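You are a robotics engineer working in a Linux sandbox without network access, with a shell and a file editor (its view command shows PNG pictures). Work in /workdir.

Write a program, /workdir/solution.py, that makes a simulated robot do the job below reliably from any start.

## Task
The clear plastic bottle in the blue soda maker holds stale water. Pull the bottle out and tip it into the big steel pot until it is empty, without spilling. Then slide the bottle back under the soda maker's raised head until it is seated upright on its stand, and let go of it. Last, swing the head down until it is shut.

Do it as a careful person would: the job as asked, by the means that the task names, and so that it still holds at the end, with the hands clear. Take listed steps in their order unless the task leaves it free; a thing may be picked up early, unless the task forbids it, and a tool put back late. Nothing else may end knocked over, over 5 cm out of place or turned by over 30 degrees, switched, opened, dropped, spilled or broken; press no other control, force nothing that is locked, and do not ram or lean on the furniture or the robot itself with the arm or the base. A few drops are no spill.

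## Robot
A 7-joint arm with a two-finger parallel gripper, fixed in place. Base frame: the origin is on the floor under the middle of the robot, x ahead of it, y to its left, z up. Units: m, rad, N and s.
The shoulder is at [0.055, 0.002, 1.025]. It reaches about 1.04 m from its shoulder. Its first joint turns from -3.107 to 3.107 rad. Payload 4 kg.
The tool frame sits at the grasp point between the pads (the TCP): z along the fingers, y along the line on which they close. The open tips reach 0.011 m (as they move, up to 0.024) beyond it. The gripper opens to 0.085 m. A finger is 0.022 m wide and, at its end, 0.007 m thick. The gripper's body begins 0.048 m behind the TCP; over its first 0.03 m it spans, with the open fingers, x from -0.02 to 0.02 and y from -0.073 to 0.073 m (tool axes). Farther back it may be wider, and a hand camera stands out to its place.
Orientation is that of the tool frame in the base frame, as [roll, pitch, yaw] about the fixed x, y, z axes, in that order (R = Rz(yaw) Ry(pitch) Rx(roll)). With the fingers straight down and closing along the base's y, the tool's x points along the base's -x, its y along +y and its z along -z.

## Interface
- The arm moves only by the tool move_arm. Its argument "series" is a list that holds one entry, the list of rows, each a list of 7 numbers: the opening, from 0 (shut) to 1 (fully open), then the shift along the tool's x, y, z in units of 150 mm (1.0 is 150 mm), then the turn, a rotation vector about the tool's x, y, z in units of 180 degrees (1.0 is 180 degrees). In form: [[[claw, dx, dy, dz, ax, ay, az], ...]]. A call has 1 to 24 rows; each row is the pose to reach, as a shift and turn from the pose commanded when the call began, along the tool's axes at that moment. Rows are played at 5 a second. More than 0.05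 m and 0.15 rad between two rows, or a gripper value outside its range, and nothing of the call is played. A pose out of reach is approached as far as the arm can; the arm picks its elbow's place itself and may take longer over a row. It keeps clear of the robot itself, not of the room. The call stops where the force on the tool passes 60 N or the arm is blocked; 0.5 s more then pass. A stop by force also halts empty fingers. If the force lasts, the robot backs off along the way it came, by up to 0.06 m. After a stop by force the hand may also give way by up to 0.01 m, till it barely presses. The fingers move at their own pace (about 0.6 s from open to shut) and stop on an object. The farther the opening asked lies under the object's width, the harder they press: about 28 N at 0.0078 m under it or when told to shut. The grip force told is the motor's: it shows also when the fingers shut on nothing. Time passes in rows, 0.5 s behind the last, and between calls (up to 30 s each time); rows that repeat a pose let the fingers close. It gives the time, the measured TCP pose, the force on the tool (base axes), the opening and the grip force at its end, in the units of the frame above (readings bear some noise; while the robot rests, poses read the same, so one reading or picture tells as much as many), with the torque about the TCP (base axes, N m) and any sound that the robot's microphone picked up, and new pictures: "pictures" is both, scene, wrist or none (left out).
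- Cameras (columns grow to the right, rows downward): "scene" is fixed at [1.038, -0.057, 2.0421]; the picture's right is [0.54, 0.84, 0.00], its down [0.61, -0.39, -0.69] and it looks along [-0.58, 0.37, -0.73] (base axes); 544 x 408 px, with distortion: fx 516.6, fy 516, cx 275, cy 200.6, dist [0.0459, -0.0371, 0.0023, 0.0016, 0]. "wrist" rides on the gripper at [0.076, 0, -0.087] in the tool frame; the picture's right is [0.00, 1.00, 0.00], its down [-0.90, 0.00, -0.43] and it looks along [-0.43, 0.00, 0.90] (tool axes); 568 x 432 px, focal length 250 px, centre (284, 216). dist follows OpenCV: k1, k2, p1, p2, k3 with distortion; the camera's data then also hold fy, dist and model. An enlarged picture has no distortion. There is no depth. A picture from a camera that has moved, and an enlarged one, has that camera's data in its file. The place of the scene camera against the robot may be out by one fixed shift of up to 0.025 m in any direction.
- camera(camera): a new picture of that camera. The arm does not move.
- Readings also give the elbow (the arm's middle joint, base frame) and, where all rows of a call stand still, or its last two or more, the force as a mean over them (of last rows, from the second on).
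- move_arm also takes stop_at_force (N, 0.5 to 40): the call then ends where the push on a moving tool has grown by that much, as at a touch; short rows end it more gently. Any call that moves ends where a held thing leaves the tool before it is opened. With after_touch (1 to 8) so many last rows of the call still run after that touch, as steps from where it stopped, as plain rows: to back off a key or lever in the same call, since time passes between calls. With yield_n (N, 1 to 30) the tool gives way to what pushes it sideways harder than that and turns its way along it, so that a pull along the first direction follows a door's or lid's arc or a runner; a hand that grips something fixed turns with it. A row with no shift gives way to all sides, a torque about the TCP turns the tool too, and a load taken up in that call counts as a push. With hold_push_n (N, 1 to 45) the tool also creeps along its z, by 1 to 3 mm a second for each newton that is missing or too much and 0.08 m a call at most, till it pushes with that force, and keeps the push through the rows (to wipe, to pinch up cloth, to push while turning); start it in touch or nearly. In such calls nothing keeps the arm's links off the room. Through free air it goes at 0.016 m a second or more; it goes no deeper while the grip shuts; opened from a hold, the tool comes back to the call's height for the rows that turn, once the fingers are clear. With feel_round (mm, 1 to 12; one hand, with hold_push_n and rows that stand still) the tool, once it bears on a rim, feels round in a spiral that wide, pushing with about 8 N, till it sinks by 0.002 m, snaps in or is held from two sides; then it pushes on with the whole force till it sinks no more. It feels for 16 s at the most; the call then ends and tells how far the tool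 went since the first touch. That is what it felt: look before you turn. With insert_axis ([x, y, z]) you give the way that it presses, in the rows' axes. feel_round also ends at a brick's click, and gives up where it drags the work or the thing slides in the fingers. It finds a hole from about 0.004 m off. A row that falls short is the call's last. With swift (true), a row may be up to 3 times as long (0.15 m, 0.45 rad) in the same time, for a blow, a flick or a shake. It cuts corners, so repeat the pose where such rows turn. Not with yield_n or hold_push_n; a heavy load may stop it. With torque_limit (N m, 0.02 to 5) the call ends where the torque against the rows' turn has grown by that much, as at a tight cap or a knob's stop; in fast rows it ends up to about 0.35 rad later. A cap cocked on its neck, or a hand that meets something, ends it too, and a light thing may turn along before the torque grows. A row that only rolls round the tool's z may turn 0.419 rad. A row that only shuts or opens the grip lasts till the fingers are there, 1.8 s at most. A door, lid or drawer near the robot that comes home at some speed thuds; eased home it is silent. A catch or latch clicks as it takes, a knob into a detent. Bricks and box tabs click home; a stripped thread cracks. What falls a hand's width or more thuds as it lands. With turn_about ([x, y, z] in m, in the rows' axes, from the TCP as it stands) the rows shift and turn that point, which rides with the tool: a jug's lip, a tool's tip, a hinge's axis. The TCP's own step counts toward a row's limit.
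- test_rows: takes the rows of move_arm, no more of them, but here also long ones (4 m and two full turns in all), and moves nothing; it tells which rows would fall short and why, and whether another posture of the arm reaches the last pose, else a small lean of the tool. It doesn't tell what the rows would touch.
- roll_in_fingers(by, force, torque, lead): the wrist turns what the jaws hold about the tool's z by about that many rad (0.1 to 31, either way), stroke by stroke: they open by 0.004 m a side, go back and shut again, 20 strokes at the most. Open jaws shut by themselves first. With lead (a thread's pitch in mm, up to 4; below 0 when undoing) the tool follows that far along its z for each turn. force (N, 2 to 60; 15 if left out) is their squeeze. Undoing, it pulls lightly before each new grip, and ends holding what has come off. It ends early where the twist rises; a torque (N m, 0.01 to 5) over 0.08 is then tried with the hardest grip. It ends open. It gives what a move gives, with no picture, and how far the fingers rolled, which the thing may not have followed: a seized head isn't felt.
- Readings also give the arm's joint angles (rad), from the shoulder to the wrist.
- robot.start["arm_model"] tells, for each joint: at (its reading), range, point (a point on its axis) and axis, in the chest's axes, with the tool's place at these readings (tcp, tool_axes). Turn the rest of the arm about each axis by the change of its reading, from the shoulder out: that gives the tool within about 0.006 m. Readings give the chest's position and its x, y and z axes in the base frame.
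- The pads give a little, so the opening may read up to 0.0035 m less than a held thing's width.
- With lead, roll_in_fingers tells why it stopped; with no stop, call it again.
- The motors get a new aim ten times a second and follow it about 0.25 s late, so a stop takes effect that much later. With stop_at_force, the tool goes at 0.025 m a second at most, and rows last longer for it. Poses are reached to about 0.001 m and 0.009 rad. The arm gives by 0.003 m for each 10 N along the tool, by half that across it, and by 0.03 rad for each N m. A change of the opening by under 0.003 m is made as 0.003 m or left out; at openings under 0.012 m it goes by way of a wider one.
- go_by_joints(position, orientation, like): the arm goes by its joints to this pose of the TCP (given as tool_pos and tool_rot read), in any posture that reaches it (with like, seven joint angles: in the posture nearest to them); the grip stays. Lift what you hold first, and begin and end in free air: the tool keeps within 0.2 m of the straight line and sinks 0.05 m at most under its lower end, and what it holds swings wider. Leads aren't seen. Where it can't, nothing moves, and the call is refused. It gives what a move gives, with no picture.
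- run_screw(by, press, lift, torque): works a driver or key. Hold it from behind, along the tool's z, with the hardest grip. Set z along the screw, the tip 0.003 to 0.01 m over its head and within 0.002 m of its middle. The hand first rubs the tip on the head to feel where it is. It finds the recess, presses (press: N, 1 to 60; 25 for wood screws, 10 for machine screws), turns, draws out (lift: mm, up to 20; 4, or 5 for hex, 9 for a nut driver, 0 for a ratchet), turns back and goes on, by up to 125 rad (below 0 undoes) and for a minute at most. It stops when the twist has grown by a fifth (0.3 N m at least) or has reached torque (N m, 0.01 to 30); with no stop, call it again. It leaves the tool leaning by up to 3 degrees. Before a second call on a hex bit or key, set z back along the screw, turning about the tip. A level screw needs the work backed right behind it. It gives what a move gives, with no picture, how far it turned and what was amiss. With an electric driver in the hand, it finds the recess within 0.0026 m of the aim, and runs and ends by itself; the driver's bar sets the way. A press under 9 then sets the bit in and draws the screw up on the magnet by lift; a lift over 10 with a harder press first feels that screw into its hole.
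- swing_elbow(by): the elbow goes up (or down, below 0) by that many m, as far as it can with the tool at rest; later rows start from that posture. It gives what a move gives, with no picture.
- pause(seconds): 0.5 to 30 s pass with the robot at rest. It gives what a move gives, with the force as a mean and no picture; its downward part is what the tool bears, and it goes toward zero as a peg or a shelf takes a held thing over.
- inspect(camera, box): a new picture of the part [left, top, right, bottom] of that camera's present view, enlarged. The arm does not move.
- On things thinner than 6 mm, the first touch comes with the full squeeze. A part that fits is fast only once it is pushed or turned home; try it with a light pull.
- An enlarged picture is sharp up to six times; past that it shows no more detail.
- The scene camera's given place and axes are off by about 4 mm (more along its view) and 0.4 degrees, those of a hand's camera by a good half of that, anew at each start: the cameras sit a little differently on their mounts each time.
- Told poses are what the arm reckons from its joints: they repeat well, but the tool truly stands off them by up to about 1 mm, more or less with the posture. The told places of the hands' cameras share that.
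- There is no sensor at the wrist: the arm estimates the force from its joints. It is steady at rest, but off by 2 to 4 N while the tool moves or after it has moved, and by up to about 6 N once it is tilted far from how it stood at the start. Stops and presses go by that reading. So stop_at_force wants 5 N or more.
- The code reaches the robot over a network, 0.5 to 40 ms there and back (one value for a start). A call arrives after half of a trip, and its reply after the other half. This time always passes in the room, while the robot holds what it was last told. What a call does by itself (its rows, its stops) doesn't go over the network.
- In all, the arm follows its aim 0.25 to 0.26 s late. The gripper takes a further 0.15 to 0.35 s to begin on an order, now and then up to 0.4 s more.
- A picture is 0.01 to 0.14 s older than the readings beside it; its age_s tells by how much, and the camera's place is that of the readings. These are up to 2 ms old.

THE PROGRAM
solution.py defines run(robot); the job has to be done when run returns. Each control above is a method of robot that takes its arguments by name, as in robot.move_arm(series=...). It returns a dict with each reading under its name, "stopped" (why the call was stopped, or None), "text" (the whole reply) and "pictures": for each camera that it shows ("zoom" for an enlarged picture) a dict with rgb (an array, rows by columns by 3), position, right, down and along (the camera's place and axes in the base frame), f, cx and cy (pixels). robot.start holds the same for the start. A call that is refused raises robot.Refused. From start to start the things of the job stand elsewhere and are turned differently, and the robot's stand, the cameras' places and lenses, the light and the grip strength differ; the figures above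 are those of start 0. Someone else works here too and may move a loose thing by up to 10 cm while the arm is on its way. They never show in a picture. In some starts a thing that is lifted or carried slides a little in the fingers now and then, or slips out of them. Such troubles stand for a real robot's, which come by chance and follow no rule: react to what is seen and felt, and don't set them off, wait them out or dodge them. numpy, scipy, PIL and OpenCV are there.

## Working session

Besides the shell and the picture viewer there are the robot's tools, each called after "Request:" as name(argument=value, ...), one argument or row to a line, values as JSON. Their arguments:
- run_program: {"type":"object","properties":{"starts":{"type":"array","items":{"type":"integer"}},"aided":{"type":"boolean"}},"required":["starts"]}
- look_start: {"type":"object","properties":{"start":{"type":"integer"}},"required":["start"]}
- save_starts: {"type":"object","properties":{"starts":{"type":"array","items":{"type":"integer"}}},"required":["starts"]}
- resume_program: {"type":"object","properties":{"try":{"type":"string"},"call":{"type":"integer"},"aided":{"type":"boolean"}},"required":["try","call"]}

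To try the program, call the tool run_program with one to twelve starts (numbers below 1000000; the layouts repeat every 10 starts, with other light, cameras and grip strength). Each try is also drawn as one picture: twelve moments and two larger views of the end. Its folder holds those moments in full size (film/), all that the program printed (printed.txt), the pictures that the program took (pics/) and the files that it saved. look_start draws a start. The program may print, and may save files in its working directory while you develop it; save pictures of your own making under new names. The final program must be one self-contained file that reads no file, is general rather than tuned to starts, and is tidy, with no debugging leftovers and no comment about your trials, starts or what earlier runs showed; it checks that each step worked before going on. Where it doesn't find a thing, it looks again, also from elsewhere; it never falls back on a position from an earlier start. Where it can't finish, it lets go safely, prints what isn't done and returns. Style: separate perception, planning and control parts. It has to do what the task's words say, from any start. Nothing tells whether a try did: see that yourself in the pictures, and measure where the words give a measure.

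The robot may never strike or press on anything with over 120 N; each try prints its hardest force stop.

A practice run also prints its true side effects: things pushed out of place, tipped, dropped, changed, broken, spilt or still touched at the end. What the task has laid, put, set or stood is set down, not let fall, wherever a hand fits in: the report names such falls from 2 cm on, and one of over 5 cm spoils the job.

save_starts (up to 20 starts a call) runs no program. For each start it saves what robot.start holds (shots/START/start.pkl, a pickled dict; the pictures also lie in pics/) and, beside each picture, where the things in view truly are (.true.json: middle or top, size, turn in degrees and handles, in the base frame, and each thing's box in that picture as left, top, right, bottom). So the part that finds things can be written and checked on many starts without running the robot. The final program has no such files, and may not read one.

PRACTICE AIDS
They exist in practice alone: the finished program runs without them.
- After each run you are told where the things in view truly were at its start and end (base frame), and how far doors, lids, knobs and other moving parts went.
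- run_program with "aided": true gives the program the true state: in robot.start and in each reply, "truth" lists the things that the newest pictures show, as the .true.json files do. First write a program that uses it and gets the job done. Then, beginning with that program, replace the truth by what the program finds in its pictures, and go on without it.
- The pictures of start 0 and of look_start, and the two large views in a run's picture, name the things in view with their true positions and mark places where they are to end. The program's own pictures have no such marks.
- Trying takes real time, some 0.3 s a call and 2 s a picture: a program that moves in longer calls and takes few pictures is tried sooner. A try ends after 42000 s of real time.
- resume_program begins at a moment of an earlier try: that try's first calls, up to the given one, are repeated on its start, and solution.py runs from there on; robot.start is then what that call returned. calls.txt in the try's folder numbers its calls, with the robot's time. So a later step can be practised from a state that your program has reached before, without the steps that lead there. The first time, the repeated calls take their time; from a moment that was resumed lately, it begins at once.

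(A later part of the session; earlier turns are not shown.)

View /workdir/dev/all.png

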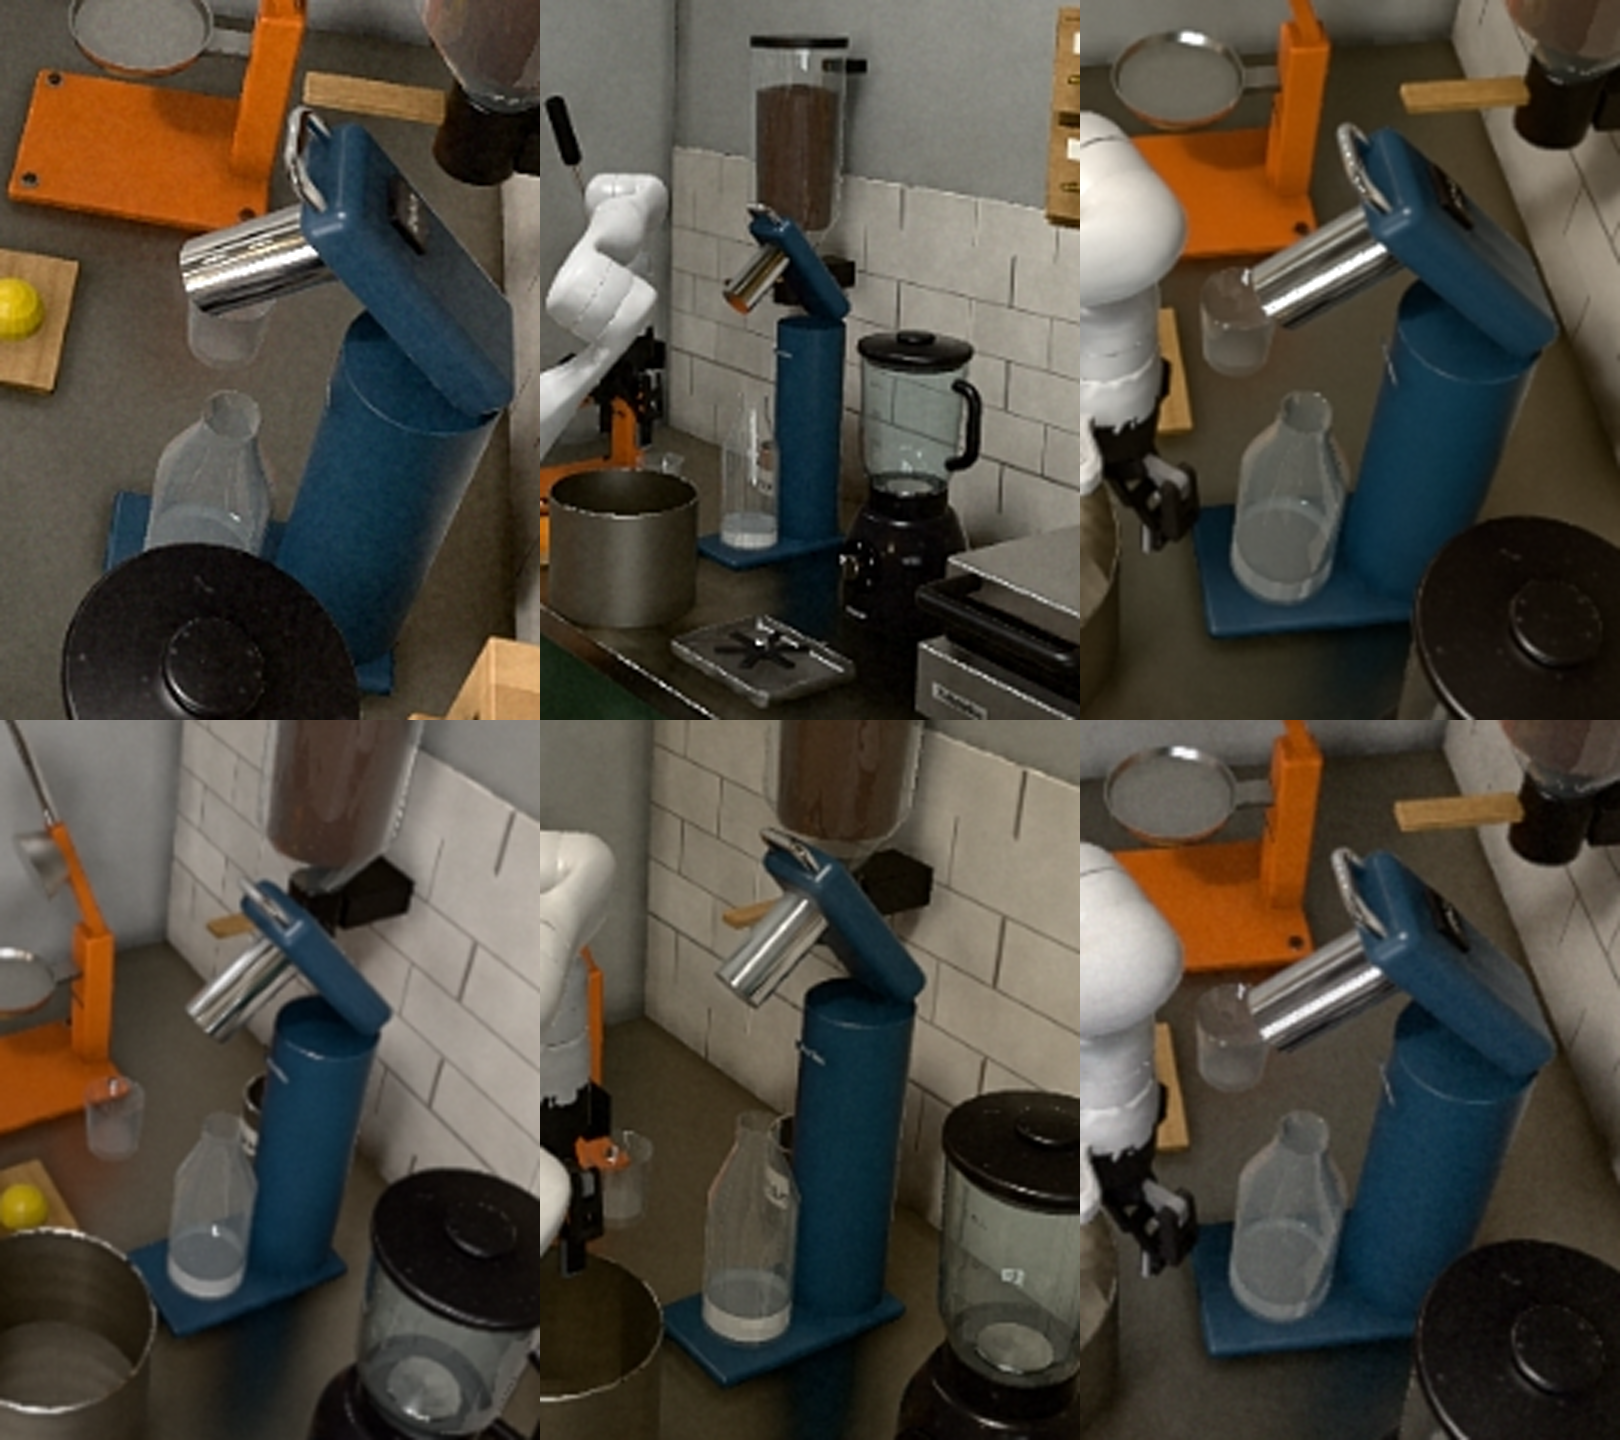

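```bash
cd /workdir; python3 -c "
import json
for s in [3,16]:
  for t in json.load(open(f'shots/{s}/pics/000_scene.true.json'))['things']: print(t)
  print()
"
python3 -c "
import pickle, numpy as np, cv2
ims=[]
for s in range(10):
    d=pickle.load(open(f'shots/{s}/start.pkl','rb'))
    im=d['pictures']['wrist']['rgb'].copy()
    cv2.putText(im,str(s),(5,25),0,1,(255,255,0),2)
    ims.append(im)
ims+= [np.zeros_like(ims[0])]*2
g=np.vstack([np.hstack(ims[i*3:i*3+3]) for i in range(4)])
cv2.imwrite('dev/all.png',g[:,:,::-1])
ims=[]
for s in range(10,20):
    d=pickle.load(open(f'shots/{s}/start.pkl','rb'))
    im=d['pictures']['scene']['rgb'].copy(); print(s,d['pictures']['scene']['position'],d['pictures']['scene']['f'])
    cv2.putText(im,str(s),(5,25),0,1,(255,255,0),2)
    ims.append(im)
ims+= [np.zeros_like(ims[0])]*2
g=np.vstack([np.hstack(ims[i*3:i*3+3]) for i in range(4)])
cv2.imwrite('dev/all2.png',g[:,:,::-1])
"
```

```text
{'name': 'soda bottle', 'centre': [0.674, 0.12, 1.025], 'size': [0.084, 0.084, 0.22], 'yaw': 0.0, 'tilt': 0, 'foot_top_z': [0.915, 1.135], 'box': [299, 308, 327, 347]}
{'name': 'steel pot', 'centre': [0.454, 0.081, 0.975], 'size': [0.2, 0.2, 0.15], 'yaw': 98.0, 'tilt': 0, 'foot_top_z': [0.9, 1.05], 'box': [209, 198, 305, 291]}
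{'name': 'soda maker stand', 'top': [0.674, 0.12, 0.915], 'size': [0.09, 0.09], 'yaw': 0.0}
{'name': 'soda maker head', 'centre': [0.736, 0.12, 1.313], 'handles': [[0.674, 0.12, 1.407]], 'moves': 'turns', 'axis': [0.0, 1.0, 0.0], 'pivot': [0.804, 0.12, 1.245], 'now': 49.8, 'shut_open': [0.0, 50.0], 'box': [311, 291, 399, 410]}
{'name': 'soda maker', 'centre': [0.717, 0.12, 1.065], 'size': [0.12, 0.225, 0.33], 'yaw': -90.0, 'tilt': 0, 'foot_top_z': [0.9, 1.23], 'box': [281, 286, 349, 410]}
{'name': 'blender speed dial', 'centre': [0.657, -0.12, 0.985], 'handles': [[0.658, -0.12, 0.985]], 'moves': 'turns', 'axis': [1.0, 0.0, -0.06], 'pivot': [0.669, -0.12, 0.984], 'now': 0.0, 'shut_open': [0.0, 120.0], 'box': [207, 363, 224, 381]}
{'name': 'jug rinser star', 'centre': [0.49, -0.15, 0.923], 'handles': [[0.49, -0.19, 0.925]], 'moves': 'slides', 'axis': [0.0, 0.0, -1.0], 'now': -0.0, 'shut_open': [0.0, 0.007], 'box': [148, 280, 198, 333]}
{'name': 'orange half', 'centre': [0.47, 0.33, 0.926], 'corners': [[0.474, 0.367, 0.913], [0.433, 0.333, 0.913], [0.466, 0.293, 0.913], [0.507, 0.326, 0.913]], 'top_z': 0.95, 'box': [340, 189, 372, 221]}
{'name': 'blender jug', 'centre': [0.75, -0.145, 1.153], 'size': [0.19, 0.136, 0.205], 'yaw': -90.0, 'tilt': 0, 'foot_top_z': [1.05, 1.255], 'handles': [[0.75, -0.228, 1.177]], 'box': [224, 389, 260, 409]}
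{'name': 'lemon half', 'centre': [0.57, 0.33, 0.923], 'corners': [[0.567, 0.359, 0.913], [0.541, 0.327, 0.913], [0.573, 0.301, 0.913], [0.599, 0.333, 0.913]], 'top_z': 0.942, 'box': [364, 230, 390, 256]}
{'name': 'citrus board', 'centre': [0.52, 0.33, 0.906], 'size': [0.14, 0.2, 0.012], 'yaw': -90.0, 'tilt': 0, 'foot_top_z': [0.9, 0.912], 'box': [320, 176, 413, 276]}
{'name': 'soda maker gas button', 'centre': [0.742, 0.12, 1.362], 'handles': [[0.744, 0.12, 1.364]], 'moves': 'slides', 'axis': [-0.76, 0.0, -0.64], 'now': -0.0, 'shut_open': [0.0, 0.003], 'box': [351, 352, 378, 378]}
{'name': 'blender lid', 'centre': [0.75, -0.12, 1.262], 'size': [0.148, 0.144, 0.039], 'yaw': -90.0, 'tilt': 0, 'foot_top_z': [1.243, 1.282], 'handles': [[0.75, -0.12, 1.276]], 'box': [184, 389, 259, 409]}
{'name': 'blender', 'centre': [0.75, -0.12, 0.975], 'size': [0.17, 0.17, 0.15], 'yaw': -90.0, 'tilt': 0, 'foot_top_z': [0.9, 1.05], 'box': [198, 369, 276, 409]}
{'name': 'water glass', 'centre': [0.674, 0.35, 0.94], 'size': [0.074, 0.074, 0.08], 'yaw': 0.0, 'tilt': 0, 'foot_top_z': [0.9, 0.98], 'box': [392, 259, 431, 293]}
{'name': 'bean dispenser lever', 'centre': [0.816, 0.3, 1.271], 'handles': [[0.795, 0.3, 1.271]], 'moves': 'turns', 'axis': [0.0, -1.0, 0.0], 'pivot': [0.862, 0.3, 1.27], 'now': -0.0, 'shut_open': [0.0, 40.0], 'box': [456, 323, 498, 381]}

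{'name': 'soda bottle', 'centre': [0.62, 0.072, 1.025], 'size': [0.084, 0.084, 0.22], 'yaw': 0.0, 'tilt': 0, 'foot_top_z': [0.915, 1.135], 'box': [324, 243, 358, 321]}
{'name': 'steel pot', 'centre': [0.367, 0.023, 0.975], 'size': [0.2, 0.2, 0.15], 'yaw': -179.0, 'tilt': 0, 'foot_top_z': [0.9, 1.05], 'box': [231, 288, 313, 388]}
{'name': 'soda maker stand', 'top': [0.62, 0.072, 0.915], 'size': [0.09, 0.09], 'yaw': 0.0}
{'name': 'soda maker head', 'centre': [0.682, 0.072, 1.313], 'handles': [[0.62, 0.072, 1.407]], 'moves': 'turns', 'axis': [0.0, 1.0, 0.0], 'pivot': [0.75, 0.072, 1.245], 'now': 49.8, 'shut_open': [0.0, 50.0], 'box': [329, 148, 400, 210]}
{'name': 'orange half', 'centre': [0.37, 0.23, 0.926], 'corners': [[0.374, 0.267, 0.913], [0.333, 0.233, 0.913], [0.366, 0.193, 0.913], [0.407, 0.226, 0.913]], 'top_z': 0.95}
{'name': 'lemon half', 'centre': [0.47, 0.23, 0.923], 'corners': [[0.467, 0.259, 0.913], [0.441, 0.227, 0.913], [0.473, 0.201, 0.913], [0.499, 0.233, 0.913]], 'top_z': 0.942}
{'name': 'citrus board', 'centre': [0.42, 0.23, 0.906], 'size': [0.14, 0.2, 0.012], 'yaw': -90.0, 'tilt': 0, 'foot_top_z': [0.9, 0.912]}
{'name': 'blender speed dial', 'centre': [0.557, -0.22, 0.985], 'handles': [[0.558, -0.22, 0.985]], 'moves': 'turns', 'axis': [1.0, 0.0, -0.06], 'pivot': [0.569, -0.22, 0.984], 'now': 0.0, 'shut_open': [0.0, 120.0], 'box': [388, 358, 403, 374]}
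{'name': 'jug rinser star', 'centre': [0.39, -0.25, 0.923], 'handles': [[0.39, -0.29, 0.925]], 'moves': 'slides', 'axis': [0.0, 0.0, -1.0], 'now': -0.0, 'shut_open': [0.0, 0.007], 'box': [326, 404, 356, 410]}
{'name': 'soda maker', 'centre': [0.663, 0.072, 1.065], 'size': [0.12, 0.225, 0.33], 'yaw': -90.0, 'tilt': 0, 'foot_top_z': [0.9, 1.23], 'box': [311, 198, 397, 336]}
{'name': 'blender jug', 'centre': [0.65, -0.245, 1.153], 'size': [0.19, 0.136, 0.205], 'yaw': -90.0, 'tilt': 0, 'foot_top_z': [1.05, 1.255], 'handles': [[0.65, -0.328, 1.177]], 'box': [403, 258, 480, 347]}
{'name': 'blender drive', 'centre': [0.65, -0.22, 1.046], 'moves': 'turns', 'axis': [0.0, 0.0, 1.0], 'pivot': [0.65, -0.22, 1.051], 'now': -0.0, 'shut_open': [0.0, 180.0], 'box': [421, 329, 434, 334]}
{'name': 'blender lid', 'centre': [0.65, -0.22, 1.262], 'size': [0.148, 0.144, 0.039], 'yaw': -90.0, 'tilt': 0, 'foot_top_z': [1.243, 1.282], 'handles': [[0.65, -0.22, 1.276]], 'box': [404, 236, 476, 278]}
{'name': 'blender', 'centre': [0.65, -0.22, 0.975], 'size': [0.17, 0.17, 0.15], 'yaw': -90.0, 'tilt': 0, 'foot_top_z': [0.9, 1.05], 'box': [385, 318, 460, 403]}
{'name': 'bean dispenser lever', 'centre': [0.716, 0.2, 1.271], 'handles': [[0.695, 0.2, 1.271]], 'moves': 'turns', 'axis': [0.0, -1.0, 0.0], 'pivot': [0.762, 0.2, 1.27], 'now': -0.0, 'shut_open': [0.0, 40.0], 'box': [332, 172, 350, 183]}
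{'name': 'water glass', 'centre': [0.62, 0.302, 0.94], 'size': [0.074, 0.074, 0.08], 'yaw': 0.0, 'tilt': 0, 'foot_top_z': [0.9, 0.98], 'box': [286, 249, 308, 281]}

10 [0.7819 0.3319 2.1924] 547.3
11 [0.5994 0.2818 2.1877] 547.3
12 [ 0.2021 -0.7902  2.2483] 547.3
13 [-0.2207 -1.1775  2.127 ] 547.3
14 [0.4756 0.3645 2.1947] 547.3
15 [0.6091 0.3641 2.1839] 547.3
16 [-0.1872 -0.9144  1.921 ] 540.6
17 [ 0.7872 -0.6264  1.7693] 369.6
18 [ 0.0944 -0.4412  2.0466] 477.6
19 [0.4563 0.3696 2.1916] 547.3
```

View /workdir/dev/all.png

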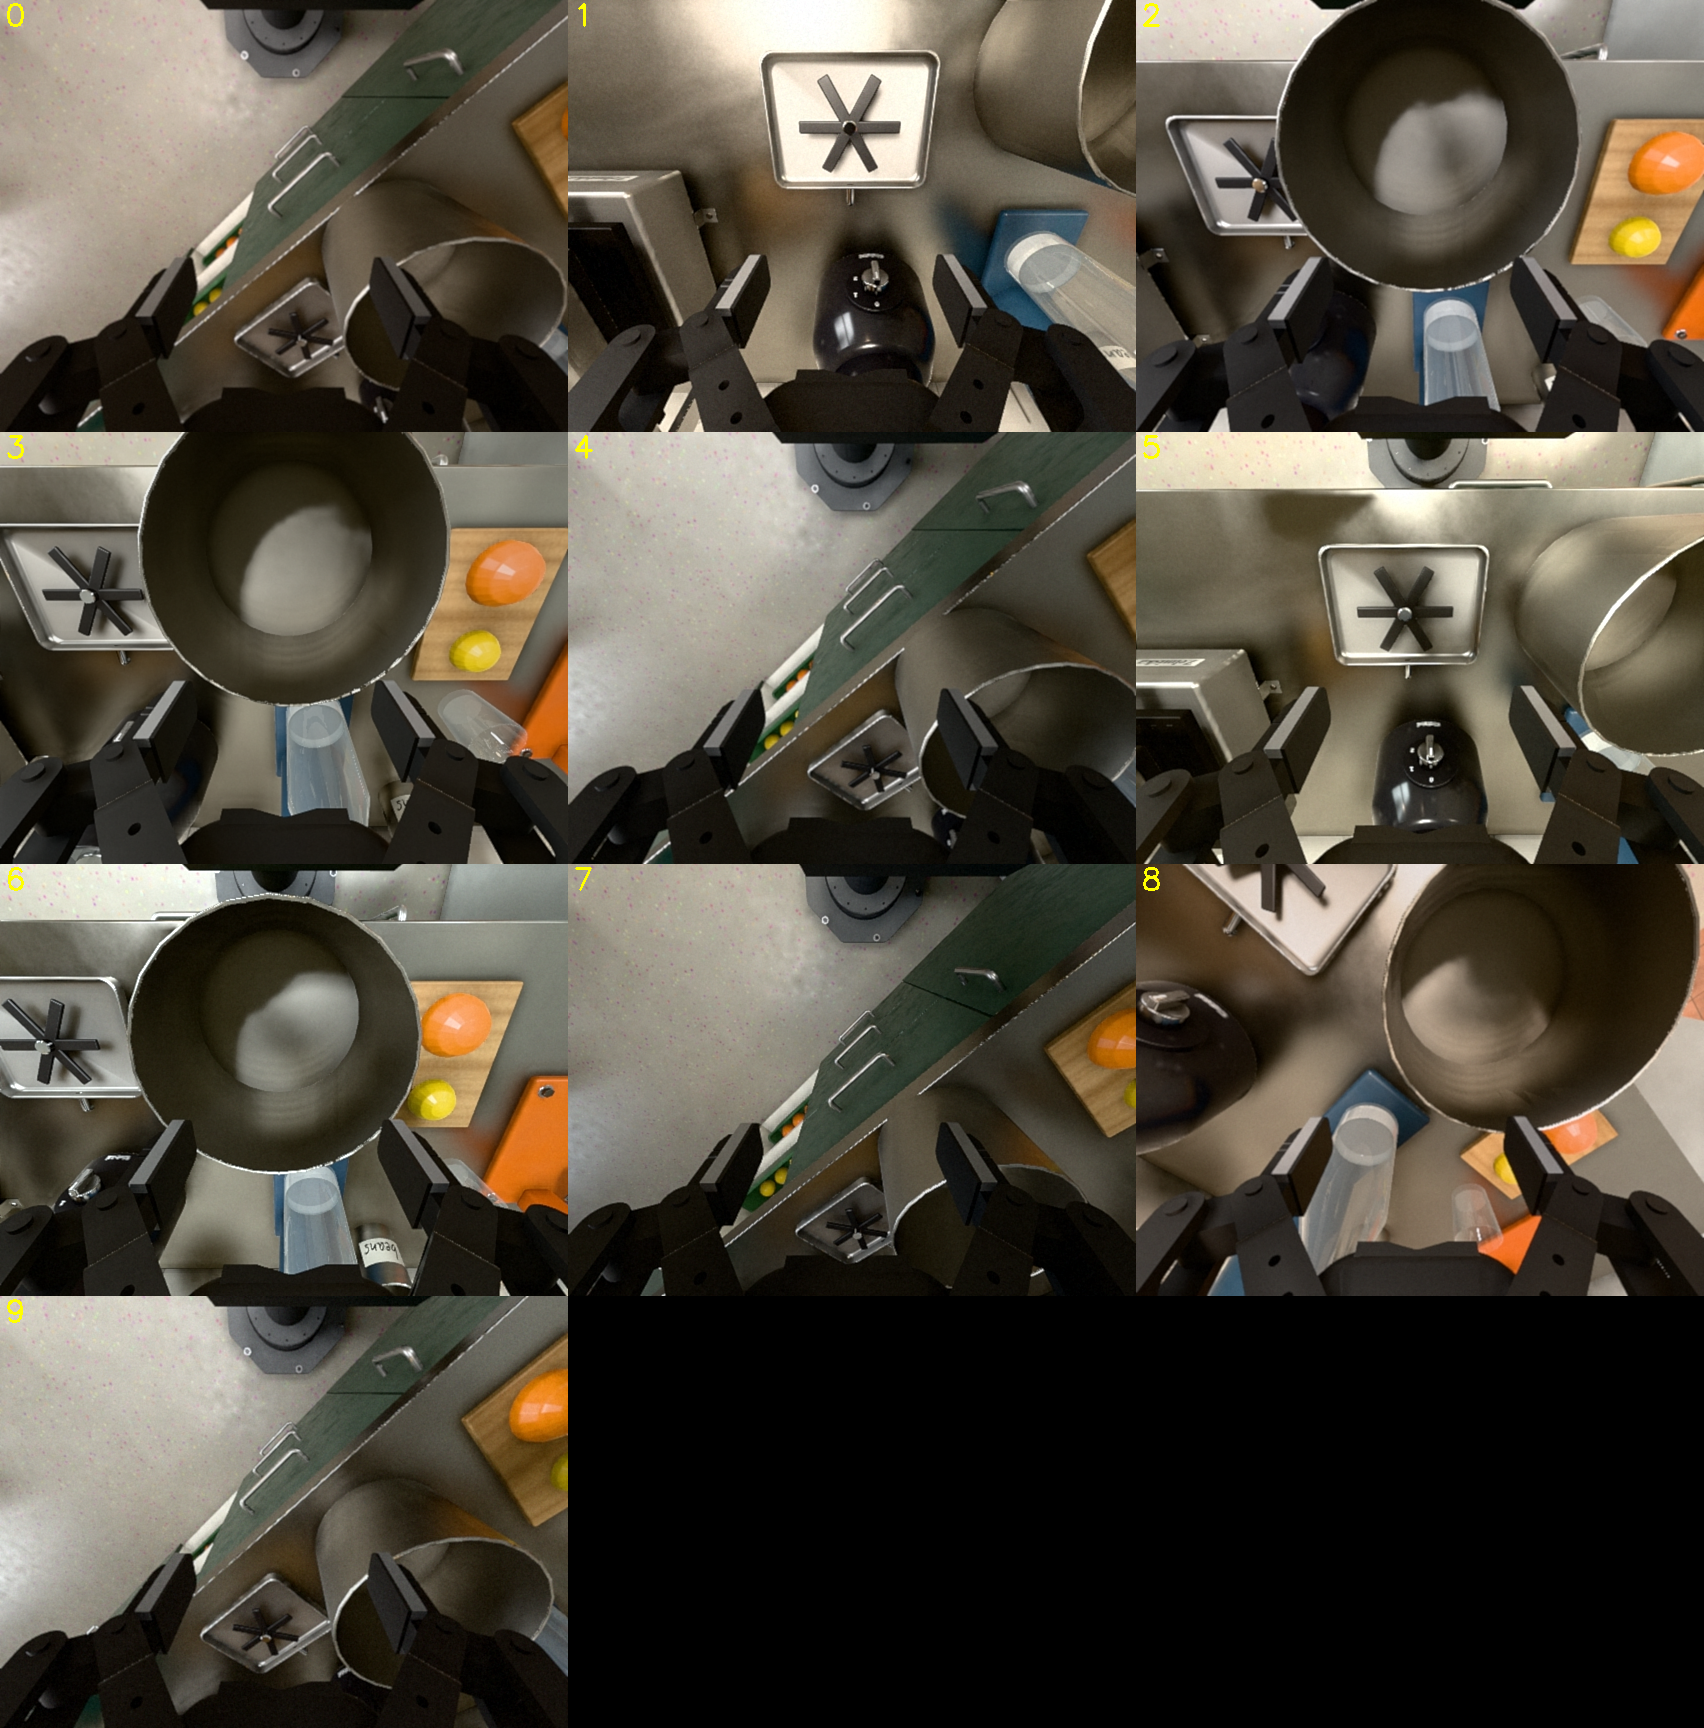

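View /workdir/dev/all2.png

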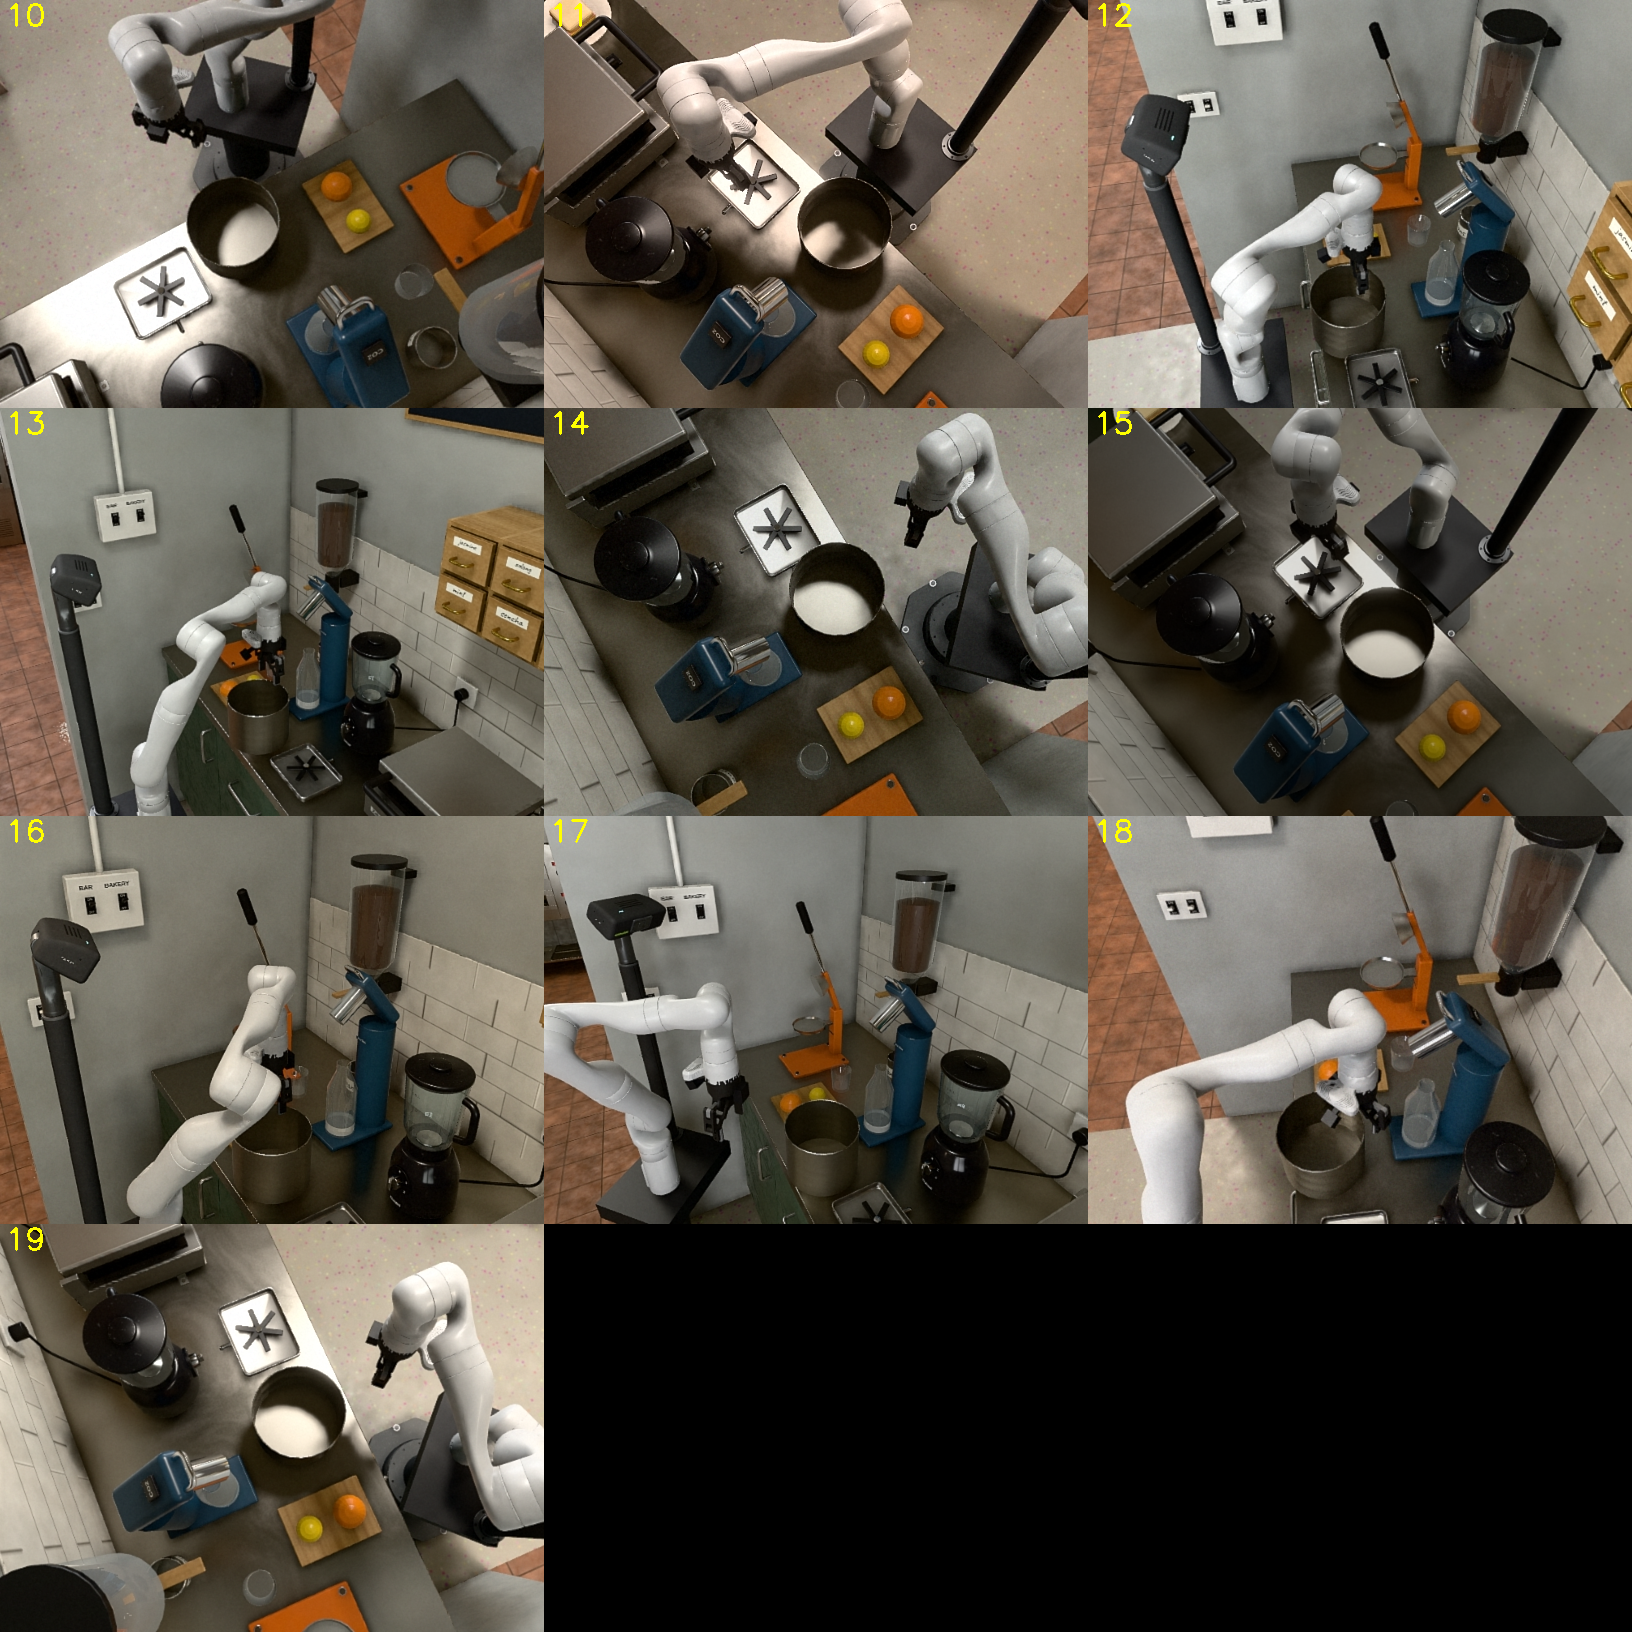

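```bash
cd /workdir; cat > dev/lib.py <<'EOF'
import numpy as np, cv2, pickle, json
from scipy.spatial.transform import Rotation as Rot, Slerp
np.set_printoptions(precision=4,suppress=True,linewidth=200)
UP=np.array([0,0,1.])
class Kin:
    def __init__(s,start):
        m=start['arm_model']
        s.at=np.array(m['at']); s.lim=np.array(m['range'])
        C=np.array(start['chest axes']).T; c=np.array(start['chest position'])
        s.pt=np.array(m['point'])@C.T+c; s.ax=np.array(m['axis'])@C.T
        s.ax/=np.linalg.norm(s.ax,axis=1)[:,None]
        s.tcp=C@np.array(m['tcp'])+c; s.R=Rot.from_matrix(C@np.array(m['tool_axes']).T).as_matrix()
    def fk(s,q):
        R=np.eye(3); t=np.zeros(3); P=[];A=[]
        Rs=Rot.from_rotvec(s.ax*(np.asarray(q)-s.at)[:,None]).as_matrix()
        for i in range(7):
            P.append(R@s.pt[i]+t); A.append(R@s.ax[i])
            t=t+R@(s.pt[i]-Rs[i]@s.pt[i]); R=R@Rs[i]
        return R@s.tcp+t,R@s.R,np.array(P),np.array(A)
    def ik(s,p,R,q0,n=60,ref=None):
        q=np.array(q0,float)
        for it in range(n):
            pp,RR,P,A=s.fk(q)
            e=np.r_[p-pp,0.3*Rot.from_matrix(R@RR.T).as_rotvec()]
            if np.linalg.norm(e)<1e-4 and (ref is None or it>n//2): break
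            J=np.r_[np.cross(A,pp-P).T,0.3*A.T]
            Ji=J.T@np.linalg.inv(J@J.T+1e-4*np.eye(6))
            dq=Ji@e
            if ref is not None and it<n//2: dq+=0.3*(np.eye(7)-Ji@J)@(ref-q)
            dq*=min(1,0.3/max(1e-9,abs(dq).max()))
            q=np.clip(q+dq,s.lim[:,0],s.lim[:,1])
        return q,np.linalg.norm(e)
def hand(yaw,pitch,roll=0):
    z=np.array([np.cos(yaw)*np.cos(pitch),np.sin(yaw)*np.cos(pitch),-np.sin(pitch)])
    y=np.array([np.sin(yaw),-np.cos(yaw),0]); x=np.cross(y,z)
    return np.c_[x,y,z]@Rot.from_rotvec([0,0,roll]).as_matrix()
class Arm:
    def __init__(s,robot):
        s.r=robot; s.last=robot.start; s.claw=1.0; s.sync(); s.n=0
    def meas(s): return np.array(s.last['tool_pos']),Rot.from_euler('xyz',s.last['tool_rot']).as_matrix()
    def sync(s): s.p,s.R=s.meas()
    def log(s,tag):
        l=s.last; print(tag,'t',l['time_s'],'pos',l['tool_pos'],'F',l['ft_force'],'M',l['moment'],'w',l['gripper_width'],'g',l['grasp_force'],'q',l['joint angles'],'stop',l['stopped'],l.get('sound',''))
    def rows(s,poses,**kw):
        for i in range(0,len(poses),24):
            ch=poses[i:i+24]
            rows=[[s.claw,*(s.R.T@(p-s.p)/0.15),*(Rot.from_matrix(s.R.T@R).as_rotvec()/np.pi)] for p,R in ch]
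            s.last=s.r.move_arm(series=[[[float(x) for x in r] for r in rows]],**kw)
            s.p,s.R=ch[-1]
            if s.last['stopped']:
                s.sync(); break
        return s.last
    def line(s,p,R=None,step=0.03,astep=0.12,**kw):
        p=np.array(p,float); R=s.R if R is None else R
        rv=Rot.from_matrix(s.R.T@R).as_rotvec()
        n=int(max(1,np.ceil(np.linalg.norm(p-s.p)/step),np.ceil(np.linalg.norm(rv)/astep)))
        return s.rows([(s.p+(p-s.p)*k/n,s.R@Rot.from_rotvec(rv*k/n).as_matrix()) for k in range(1,n+1)],**kw)
    def grip(s,c,n=1,**kw):
        s.claw=c; return s.rows([(s.p,s.R)]*n,**kw)
    def joints(s,p,R,like):
        s.last=s.r.go_by_joints(position=[float(x) for x in p],orientation=[float(x) for x in Rot.from_matrix(R).as_euler('xyz')],like=[float(x) for x in like])
        s.p,s.R=np.array(p),R
        if s.last['stopped']: s.sync()
def project(cam,P):
    P=np.asarray(P,float)-cam['position']; z=P@np.array(cam['along'])
    x=P@np.array(cam['right'])/z; y=P@np.array(cam['down'])/z
    if cam.get('dist') is not None:
        k1,k2,p1,p2,k3=cam['dist']; r=x*x+y*y; g=1+k1*r+k2*r*r+k3*r**3
        x,y=x*g+2*p1*x*y+p2*(r+2*x*x),y*g+p1*(r+2*y*y)+2*p2*x*y
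    return np.stack([cam['cx']+cam['f']*x,cam['cy']+cam.get('fy',cam['f'])*y],-1)
EOF
cat > dev/e1.py <<'EOF'
def run(robot):
    st=robot.start; print(st.keys()); 
    tr=st['truth']; print(type(tr))
    T={t['name']:t for t in (tr if isinstance(tr,list) else tr['things'])}
    b=np.array(T['soda bottle']['centre']); piv=np.array(T['soda maker head']['pivot'])
    yaw=np.arctan2(*(piv-b)[1::-1]); u=np.array([np.cos(yaw),np.sin(yaw),0]); v=np.cross(UP,u); o=np.array([b[0],b[1],0])
    K=Kin(st); A=Arm(robot)
    A.line(A.p*[0,1,0]+[0.37,0,1.25]); A.log('up')
    az=np.arctan2(b[1],b[0]-0.055)
    p=np.array([0.055+0.36*np.cos(az),0.36*np.sin(az),1.33]); R=hand(az,np.radians(35))
    ref=np.array([az,-0.3,0,2.0,0,0.3,0])
    q,e=K.ik(p,R,ref,ref=ref); print(q,e)
    A.joints(p,R,q); A.log('survey'); print(A.last['text'])
    r=robot.camera(camera='wrist'); print(r.keys(), r['text'])
    robot.camera(camera='scene')
    for dy,dist,z,pit in [(0,0.16,1.22,15),(-40,0.14,1.13,5),(-60,0.12,1.12,0),(-60,0.16,1.28,-5)]:
        a=yaw+np.radians(dy); d=np.array([np.cos(a),np.sin(a),0])
        A.line(o-d*dist+UP*z,hand(a,np.radians(pit)),pictures='wrist'); A.log('look'); print(A.last['text'])
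        cam=A.last['pictures']['wrist']
        c=project(cam,o+UP*(1.1 if z<1.25 else 1.33))
        x0,y0=int(np.clip(c[0]-80,0,400)),int(np.clip(c[1]-60,0,300))
        r=robot.inspect(camera='wrist',box=[x0,y0,x0+160,y0+120]); print({k:(v if k!='rgb' else v.shape) for k,v in r['pictures']['zoom'].items()})
    cam=st['pictures']['scene']; c=project(cam,A.p)
    robot.inspect(camera='scene',box=[int(c[0]-100),int(c[1]-75),int(c[0]+100),int(c[1]+75)])
EOF
cat dev/lib.py dev/e1.py > solution.py
```

```text
(no output)
```

Request:
run_program(
  starts=[9],
  aided=true,
)

```text
start 9: the program ran to its end; ended at 17 s after 13 calls; force stops 0; side effects: none; picture: runs/002_start9/film.png
truly, at the start (base frame, m): soda bottle middle [0.603, 0.344, 1.025], turned 45.0 degrees; steel pot middle [0.499, 0.135, 0.975], turned 11.0 degrees; soda maker head middle [0.647, 0.388, 1.313], turned to 49.8 degrees (shut 0.0, open 50.0); jug rinser star middle [0.665, -0.042, 0.923], slid to -0.0 (shut 0.0, open 0.007); orange half middle [0.311, 0.283, 0.926]; citrus board middle [0.346, 0.318, 0.906], turned -45.0 degrees; lemon half middle [0.382, 0.354, 0.923]; blender speed dial middle [0.762, 0.097, 0.985], turned to 0.0 degrees (shut 0.0, open 120.0)
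truly, at the end (base frame, m): soda bottle middle [0.603, 0.344, 1.025], turned 45.0 degrees; steel pot middle [0.499, 0.135, 0.975], turned 11.0 degrees; soda maker head middle [0.647, 0.388, 1.313], turned to 49.8 degrees (shut 0.0, open 50.0); bean dispenser lever middle [0.577, 0.506, 1.271], turned to -0.0 degrees (shut 0.0, open 40.0); soda maker gas button middle [0.651, 0.392, 1.362], slid to -0.0 (shut 0.0, open 0.003); citrus press lever middle [0.31, 0.593, 1.287], turned to 70.0 degrees (shut 0.0, open 70.0); soda maker middle [0.633, 0.374, 1.065], turned -45.0 degrees; lemon half middle [0.382, 0.354, 0.923]; water glass middle [0.441, 0.507, 0.94], turned 45.0 degrees; orange half middle [0.311, 0.283, 0.926]; citrus board middle [0.346, 0.318, 0.906], turned -45.0 degrees; bean cup middle [0.629, 0.559, 0.95], turned -45.0 degrees; blender lid middle [0.827, 0.163, 1.262], turned -45.0 degrees
truly, parts that move: soda maker head turns from 0 (shut) to 50 (open) degrees: 49.8 at the start, 49.8 to 49.8 on the way, 49.8 at the end; jug rinser star slides from 0 (shut) to 7 (open) mm: -0 at the start, -0 to -0 on the way, -0 at the end; blender speed dial turns from 0 (shut) to 120 (open) degrees: 0 at the start, 0 to 0 on the way, 0 at the end; soda maker gas button slides from 0 (shut) to 3 (open) mm: -0 at the start, -0 to -0 on the way, -0 at the end; bean dispenser lever turns from 0 (shut) to 40 (open) degrees: -0 at the start, -0 to -0 on the way, -0 at the end; citrus press lever turns from 0 (shut) to 70 (open) degrees: 70 at the start, 70 to 70 on the way, 70 at the end; blender drive turns from 0 (shut) to 180 (open) degrees: -0 at the start, -0 to -0 on the way, -0 at the end
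7, 1.2] M [0.14, 0.17, -0.3] w 0.0851 g 0.0 q [1.682, 0.386, 0.539, 2.218, -1.293, -1.086, 0.492] stop None 
time_s: 13.7
tool_pos: [0.4636, 0.3317, 1.1294]
tool_rot: [-3.141, -1.485, 0.086]
ft_force: [1.1, 0.7, 1.2]
moment: [0.14, 0.17, -0.3]
gripper_width: 0.0851
grasp_force: 0.0
joint angles: [1.682, 0.386, 0.539, 2.218, -1.293, -1.086, 0.492]
elbow: [0.048, 0.1608, 1.4131]
joints allow a turn about the tool's z of: [3.491, -0.175]
chest position: [-0.0, 0.0001, 1.0247]
chest axes: [[1.0, 0.0, 0.0], [0.0, 1.0, -0.0002], [0.0, 0.0002, 1.0]]
{'position': array([0.384 , 0.3244, 1.2116]), 'right': array([ 0.0841, -0.9965,  0.0009]), 'down': array([-0.5039, -0.0432, -0.8626]), 'along': array([ 0.8596,  0.0721, -0.5057]), 'f': 887.5, 'cx': 291.1, 'cy': 272.8, 'age_s': 0.122, 'rgb': (432, 568, 3)}
look t 14.9 pos [0.4873, 0.3749, 1.1198] F [0.3, -0.6, 3.1] M [0.11, 0.54, 0.03] w 0.0851 g 0.2 q [1.628, 0.717, 0.52, 1.751, -1.733, -1.269, 0.75] stop None 
time_s: 14.9
tool_pos: [0.4873, 0.3749, 1.1198]
tool_rot: [2.403, -1.571, 0.475]
ft_force: [0.3, -0.6, 3.1]
moment: [0.11, 0.54, 0.03]
gripper_width: 0.0851
grasp_force: 0.2
joint angles: [1.628, 0.717, 0.52, 1.751, -1.733, -1.269, 0.75]
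elbow: [0.0499, 0.279, 1.3401]
joints allow a turn about the tool's z of: [3.84, -2.269]
chest position: [-0.0, -0.0001, 1.0247]
chest axes: [[1.0, 0.0, 0.0], [0.0, 1.0, 0.0], [0.0, 0.0, 1.0]]
{'position': array([0.4035, 0.3968, 1.195 ]), 'right': array([-0.2615, -0.9652, -0.0008]), 'down': array([-0.4137,  0.1128, -0.9034]), 'along': array([ 0.8721, -0.2359, -0.4288]), 'f': 887.5, 'cx': 291.1, 'cy': 230.2, 'age_s': 0.11, 'rgb': (432, 568, 3)}
look t 16.8 pos [0.4488, 0.3854, 1.2801] F [1.4, -1.1, 1.0] M [0.02, 0.13, 0.02] w 0.0851 g 0.1 q [1.695, 0.504, 0.487, 1.581, -1.676, -1.464, 1.108] stop None 
time_s: 16.8
tool_pos: [0.4488, 0.3854, 1.2801]
tool_rot: [0.035, -1.486, 2.846]
ft_force: [1.4, -1.1, 1.0]
moment: [0.02, 0.13, 0.02]
gripper_width: 0.0851
grasp_force: 0.1
joint angles: [1.695, 0.504, 0.487, 1.581, -1.676, -1.464, 1.108]
elbow: [0.041, 0.2049, 1.3919]
joints allow a turn about the tool's z of: [0.873, -1.92]
chest position: [-0.0, -0.0001, 1.0247]
chest axes: [[1.0, 0.0, 0.0], [0.0, 1.0, 0.0], [0.0, 0.0, 1.0]]
{'position': array([0.3593, 0.4088, 1.3474]), 'right': array([-0.2591, -0.9659,  0.0039]), 'down': array([-0.3405,  0.0876, -0.9362]), 'along': array([ 0.9039, -0.2439, -0.3515]), 'f': 887.5, 'cx': 287.6, 'cy': 482.2, 'age_s': 0.106, 'rgb': (432, 568, 3)}
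```

```bash
cd /workdir/runs/002_start9; ls . pics film; head -c 3500 printed.txt; cat calls.txt | cut -c1-200; cat > /workdir/dev/mont.py <<'EOF'
import sys,cv2,numpy as np
out,cols,w=sys.argv[1],int(sys.argv[2]),int(sys.argv[3]); fs=sys.argv[4:]
h=int(w*0.76); ims=[]
for f in fs:
    im=cv2.resize(cv2.imread(f),(w,h),interpolation=cv2.INTER_AREA); cv2.putText(im,f.replace('runs/','').replace('pics/','')[-30:],(3,14),0,0.45,(0,255,255),1); ims.append(im)
while len(ims)%cols: ims.append(np.zeros_like(ims[0]))
cv2.imwrite(out,np.vstack([np.hstack(ims[i:i+cols]) for i in range(0,len(ims),cols)]))
EOF
python3 /workdir/dev/mont.py /workdir/dev/all.png 3 568 $(ls pics/*.png | grep -v 000_)
```

```text
.:
calls.txt
film
film.png
pics
printed.txt
solution.py

film:
00_0s.png
01_0s.png
02_10s.png
03_10s.png
04_10s.png
05_10s.png
06_10s.png
07_15s.png
08_15s.png
09_15s.png
10_17s.png
11_17s.png

pics:
000_scene.json
000_scene.png
000_wrist.json
000_wrist.png
004_wrist.json
004_wrist.png
005_scene.json
005_scene.png
006_wrist.json
006_wrist.png
007_zoom.json
007_zoom.png
008_wrist.json
008_wrist.png
009_zoom.json
009_zoom.png
010_wrist.json
010_wrist.png
012_zoom.json
012_zoom.png
013_wrist.json
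013_wrist.png
014_zoom.json
014_zoom.png
015_zoom.json
015_zoom.png
dict_keys(['stopped', 'text', 'time_s', 'tool_pos', 'tool_rot', 'ft_force', 'moment', 'gripper_width', 'grasp_force', 'joint angles', 'elbow', 'chest position', 'chest axes', 'truth', 'pictures', 'arm_model'])
<class 'list'>
up t 1.6 pos [0.3701, -0.0131, 1.2501] F [1.7, 0.1, -1.1] M [0.05, 0.33, -0.06] w 0.0851 g 0.1 q [-2.128, -0.36, -1.367, 1.133, -0.398, 2.051, -2.559] stop None 
[ 0.5591 -0.4753 -0.0053  1.6924  0.0017  0.9647 -0.0047] 9.060572744804018e-07
survey t 9.7 pos [0.36, 0.1916, 1.3304] F [-0.1, -0.1, 0.4] M [0.09, -0.02, -0.03] w 0.0851 g 0.0 q [0.546, -0.473, -0.009, 1.689, -0.012, 0.969, 0.009] stop None 
time_s: 9.7
tool_pos: [0.36, 0.1916, 1.3304]
tool_rot: [-3.142, -0.958, 0.562]
ft_force: [-0.1, -0.1, 0.4]
moment: [0.09, -0.02, -0.03]
gripper_width: 0.0851
grasp_force: 0.0
joint angles: [0.546, -0.473, -0.009, 1.689, -0.012, 0.969, 0.009]
elbow: [-0.101, -0.104, 1.3991]
chest position: [-0.0, -0.0001, 1.0247]
chest axes: [[1.0, 0.0, 0.0], [0.0, 1.0, 0.0], [0.0, 0.0, 1.0]]
dict_keys(['stopped', 'text', 'taken', 'truth', 'pictures']) taken
look t 11.8 pos [0.4901, 0.2309, 1.2204] F [0.9, 1.0, -0.5] M [0.16, 0.01, -0.03] w 0.0851 g 0.1 q [1.621, -0.524, 1.014, 2.208, -0.185, -0.061, 0.637] stop None 
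time_s: 11.8
tool_pos: [0.4901, 0.2309, 1.2204]
tool_rot: [3.14, -1.312, 0.789]
ft_force: [0.9, 1.0, -0.5]
moment: [0.16, 0.01, -0.03]
gripper_width: 0.0851
grasp_force: 0.1
joint angles: [1.621, -0.524, 1.014, 2.208, -0.185, -0.061, 0.637]
elbow: [0.0789, -0.2051, 1.3919]
joints allow a turn about the tool's z of: [5.061, -4.014]
chest position: [0.0002, -0.0002, 1.0247]
chest axes: [[1.0, 0.0, -0.0001], [0.0, 1.0, 0.0001], [0.0001, -0.0001, 1.0]]
{'position': array([0.4452, 0.1848, 1.3149]), 'right': array([ 0.7069, -0.7073,  0.0008]), 'down': array([-0.4578, -0.4582, -0.7619]), 'along': array([ 0.5392,  0.5382, -0.6477]), 'f': 887.5, 'cx': 287.6, 'cy': 166.3, 'age_s': 0.116, 'rgb': (432, 568, 3)}
look t 13.7 pos [0.4636, 0.3317, 1.1294] F [1.1, 0.7, 1.2] M [0.14, 0.17, -0.3] w 0.0851 g 0.0 q [1.682, 0.386, 0.539, 2.218, -1.293, -1.086, 0.492] stop None 
time_s: 13.7
tool_pos: [0.4636, 0.3317, 1.1294]
tool_rot: [-3.141, -1.485, 0.086]
ft_force: [1.1, 0.7, 1.2]
moment: [0.14, 0.17, -0.3]
gripper_width: 0.0851
grasp_force: 0.0
joint angles: [1.682, 0.386, 0.539, 2.218, -1.293, -1.086, 0.492]
elbow: [0.048, 0.1608, 1.4131]
joints allow a turn about the tool's z of: [3.491, -0.175]
chest position: [-0.0, 0.0001, 1.0247]
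chest axes: [[1.0, 0.0, 0.0], [0.0, 1.0, -0.0002], [0.0, 0.0002, 1.0]]
{'position': array([0.384 , 0.3244, 1.2116]), 'right': array([ 0.0841, -0.9965,  0.0009]), 'down': array([-0.5039, -0.0432, -0.8626]), 'along': array([ 0.8596,  0.0721, -0.5057]), 'f': 887.5, 'cx': 291.1, 'cy': 272.8, 'age_s': 0.122, 'rgb': (432, 568, 3)}
look t 14.9 pos [0.4873, 0.3749, 1.1198] F [0.3, -0.6, 3.1] M [0.11, 0.54, 0.03] w 0.0851 g 0.2 q [1.628, 0.717, 0.52, 1.751, -1.733, -1.269, 0.75] stop None 
time_s: 14.9
tool_pos: [0.4873, 0.3749, 1.1198]
tool_rot: [2.403, -1.571, 0.475]
ft_force: [0.3, -0.6, 3.1]
moment: [0.11, 0.54, 0.03]
gripper_width: 0.0851
grasp_force: 0.2
joint angles: [1.628, 0.717, 0.52, 1.751, -1.733, -1.269, 0.75]
elbow: [0.0499, 0.279, 1.3401]
joints allow a turn about the tool's z of: [3.84, -2.269]
chest position: [-0.0, -0.0001, 1.0247]
chest axes: [[1.0, 0.0, 0.0], [0.0, 1.0, 0.0], [0.0, 0.0, 1.0]]
{'position': array([0.4035, 0.3968, 1.195 ]), 'right': array([-0.2615, -0.9652, -0.0008]), 'down': array([1 1.6 s move_arm
2 9.7 s go_by_joints
3 9.7 s camera
4 9.7 s camera
5 11.8 s move_arm
6 11.8 s inspect
7 13.7 s move_arm
8 13.7 s inspect
9 14.9 s move_arm
10 14.9 s inspect
11 16.8 s move_arm
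12 16.8 s inspect
13 16.8 s inspect
```

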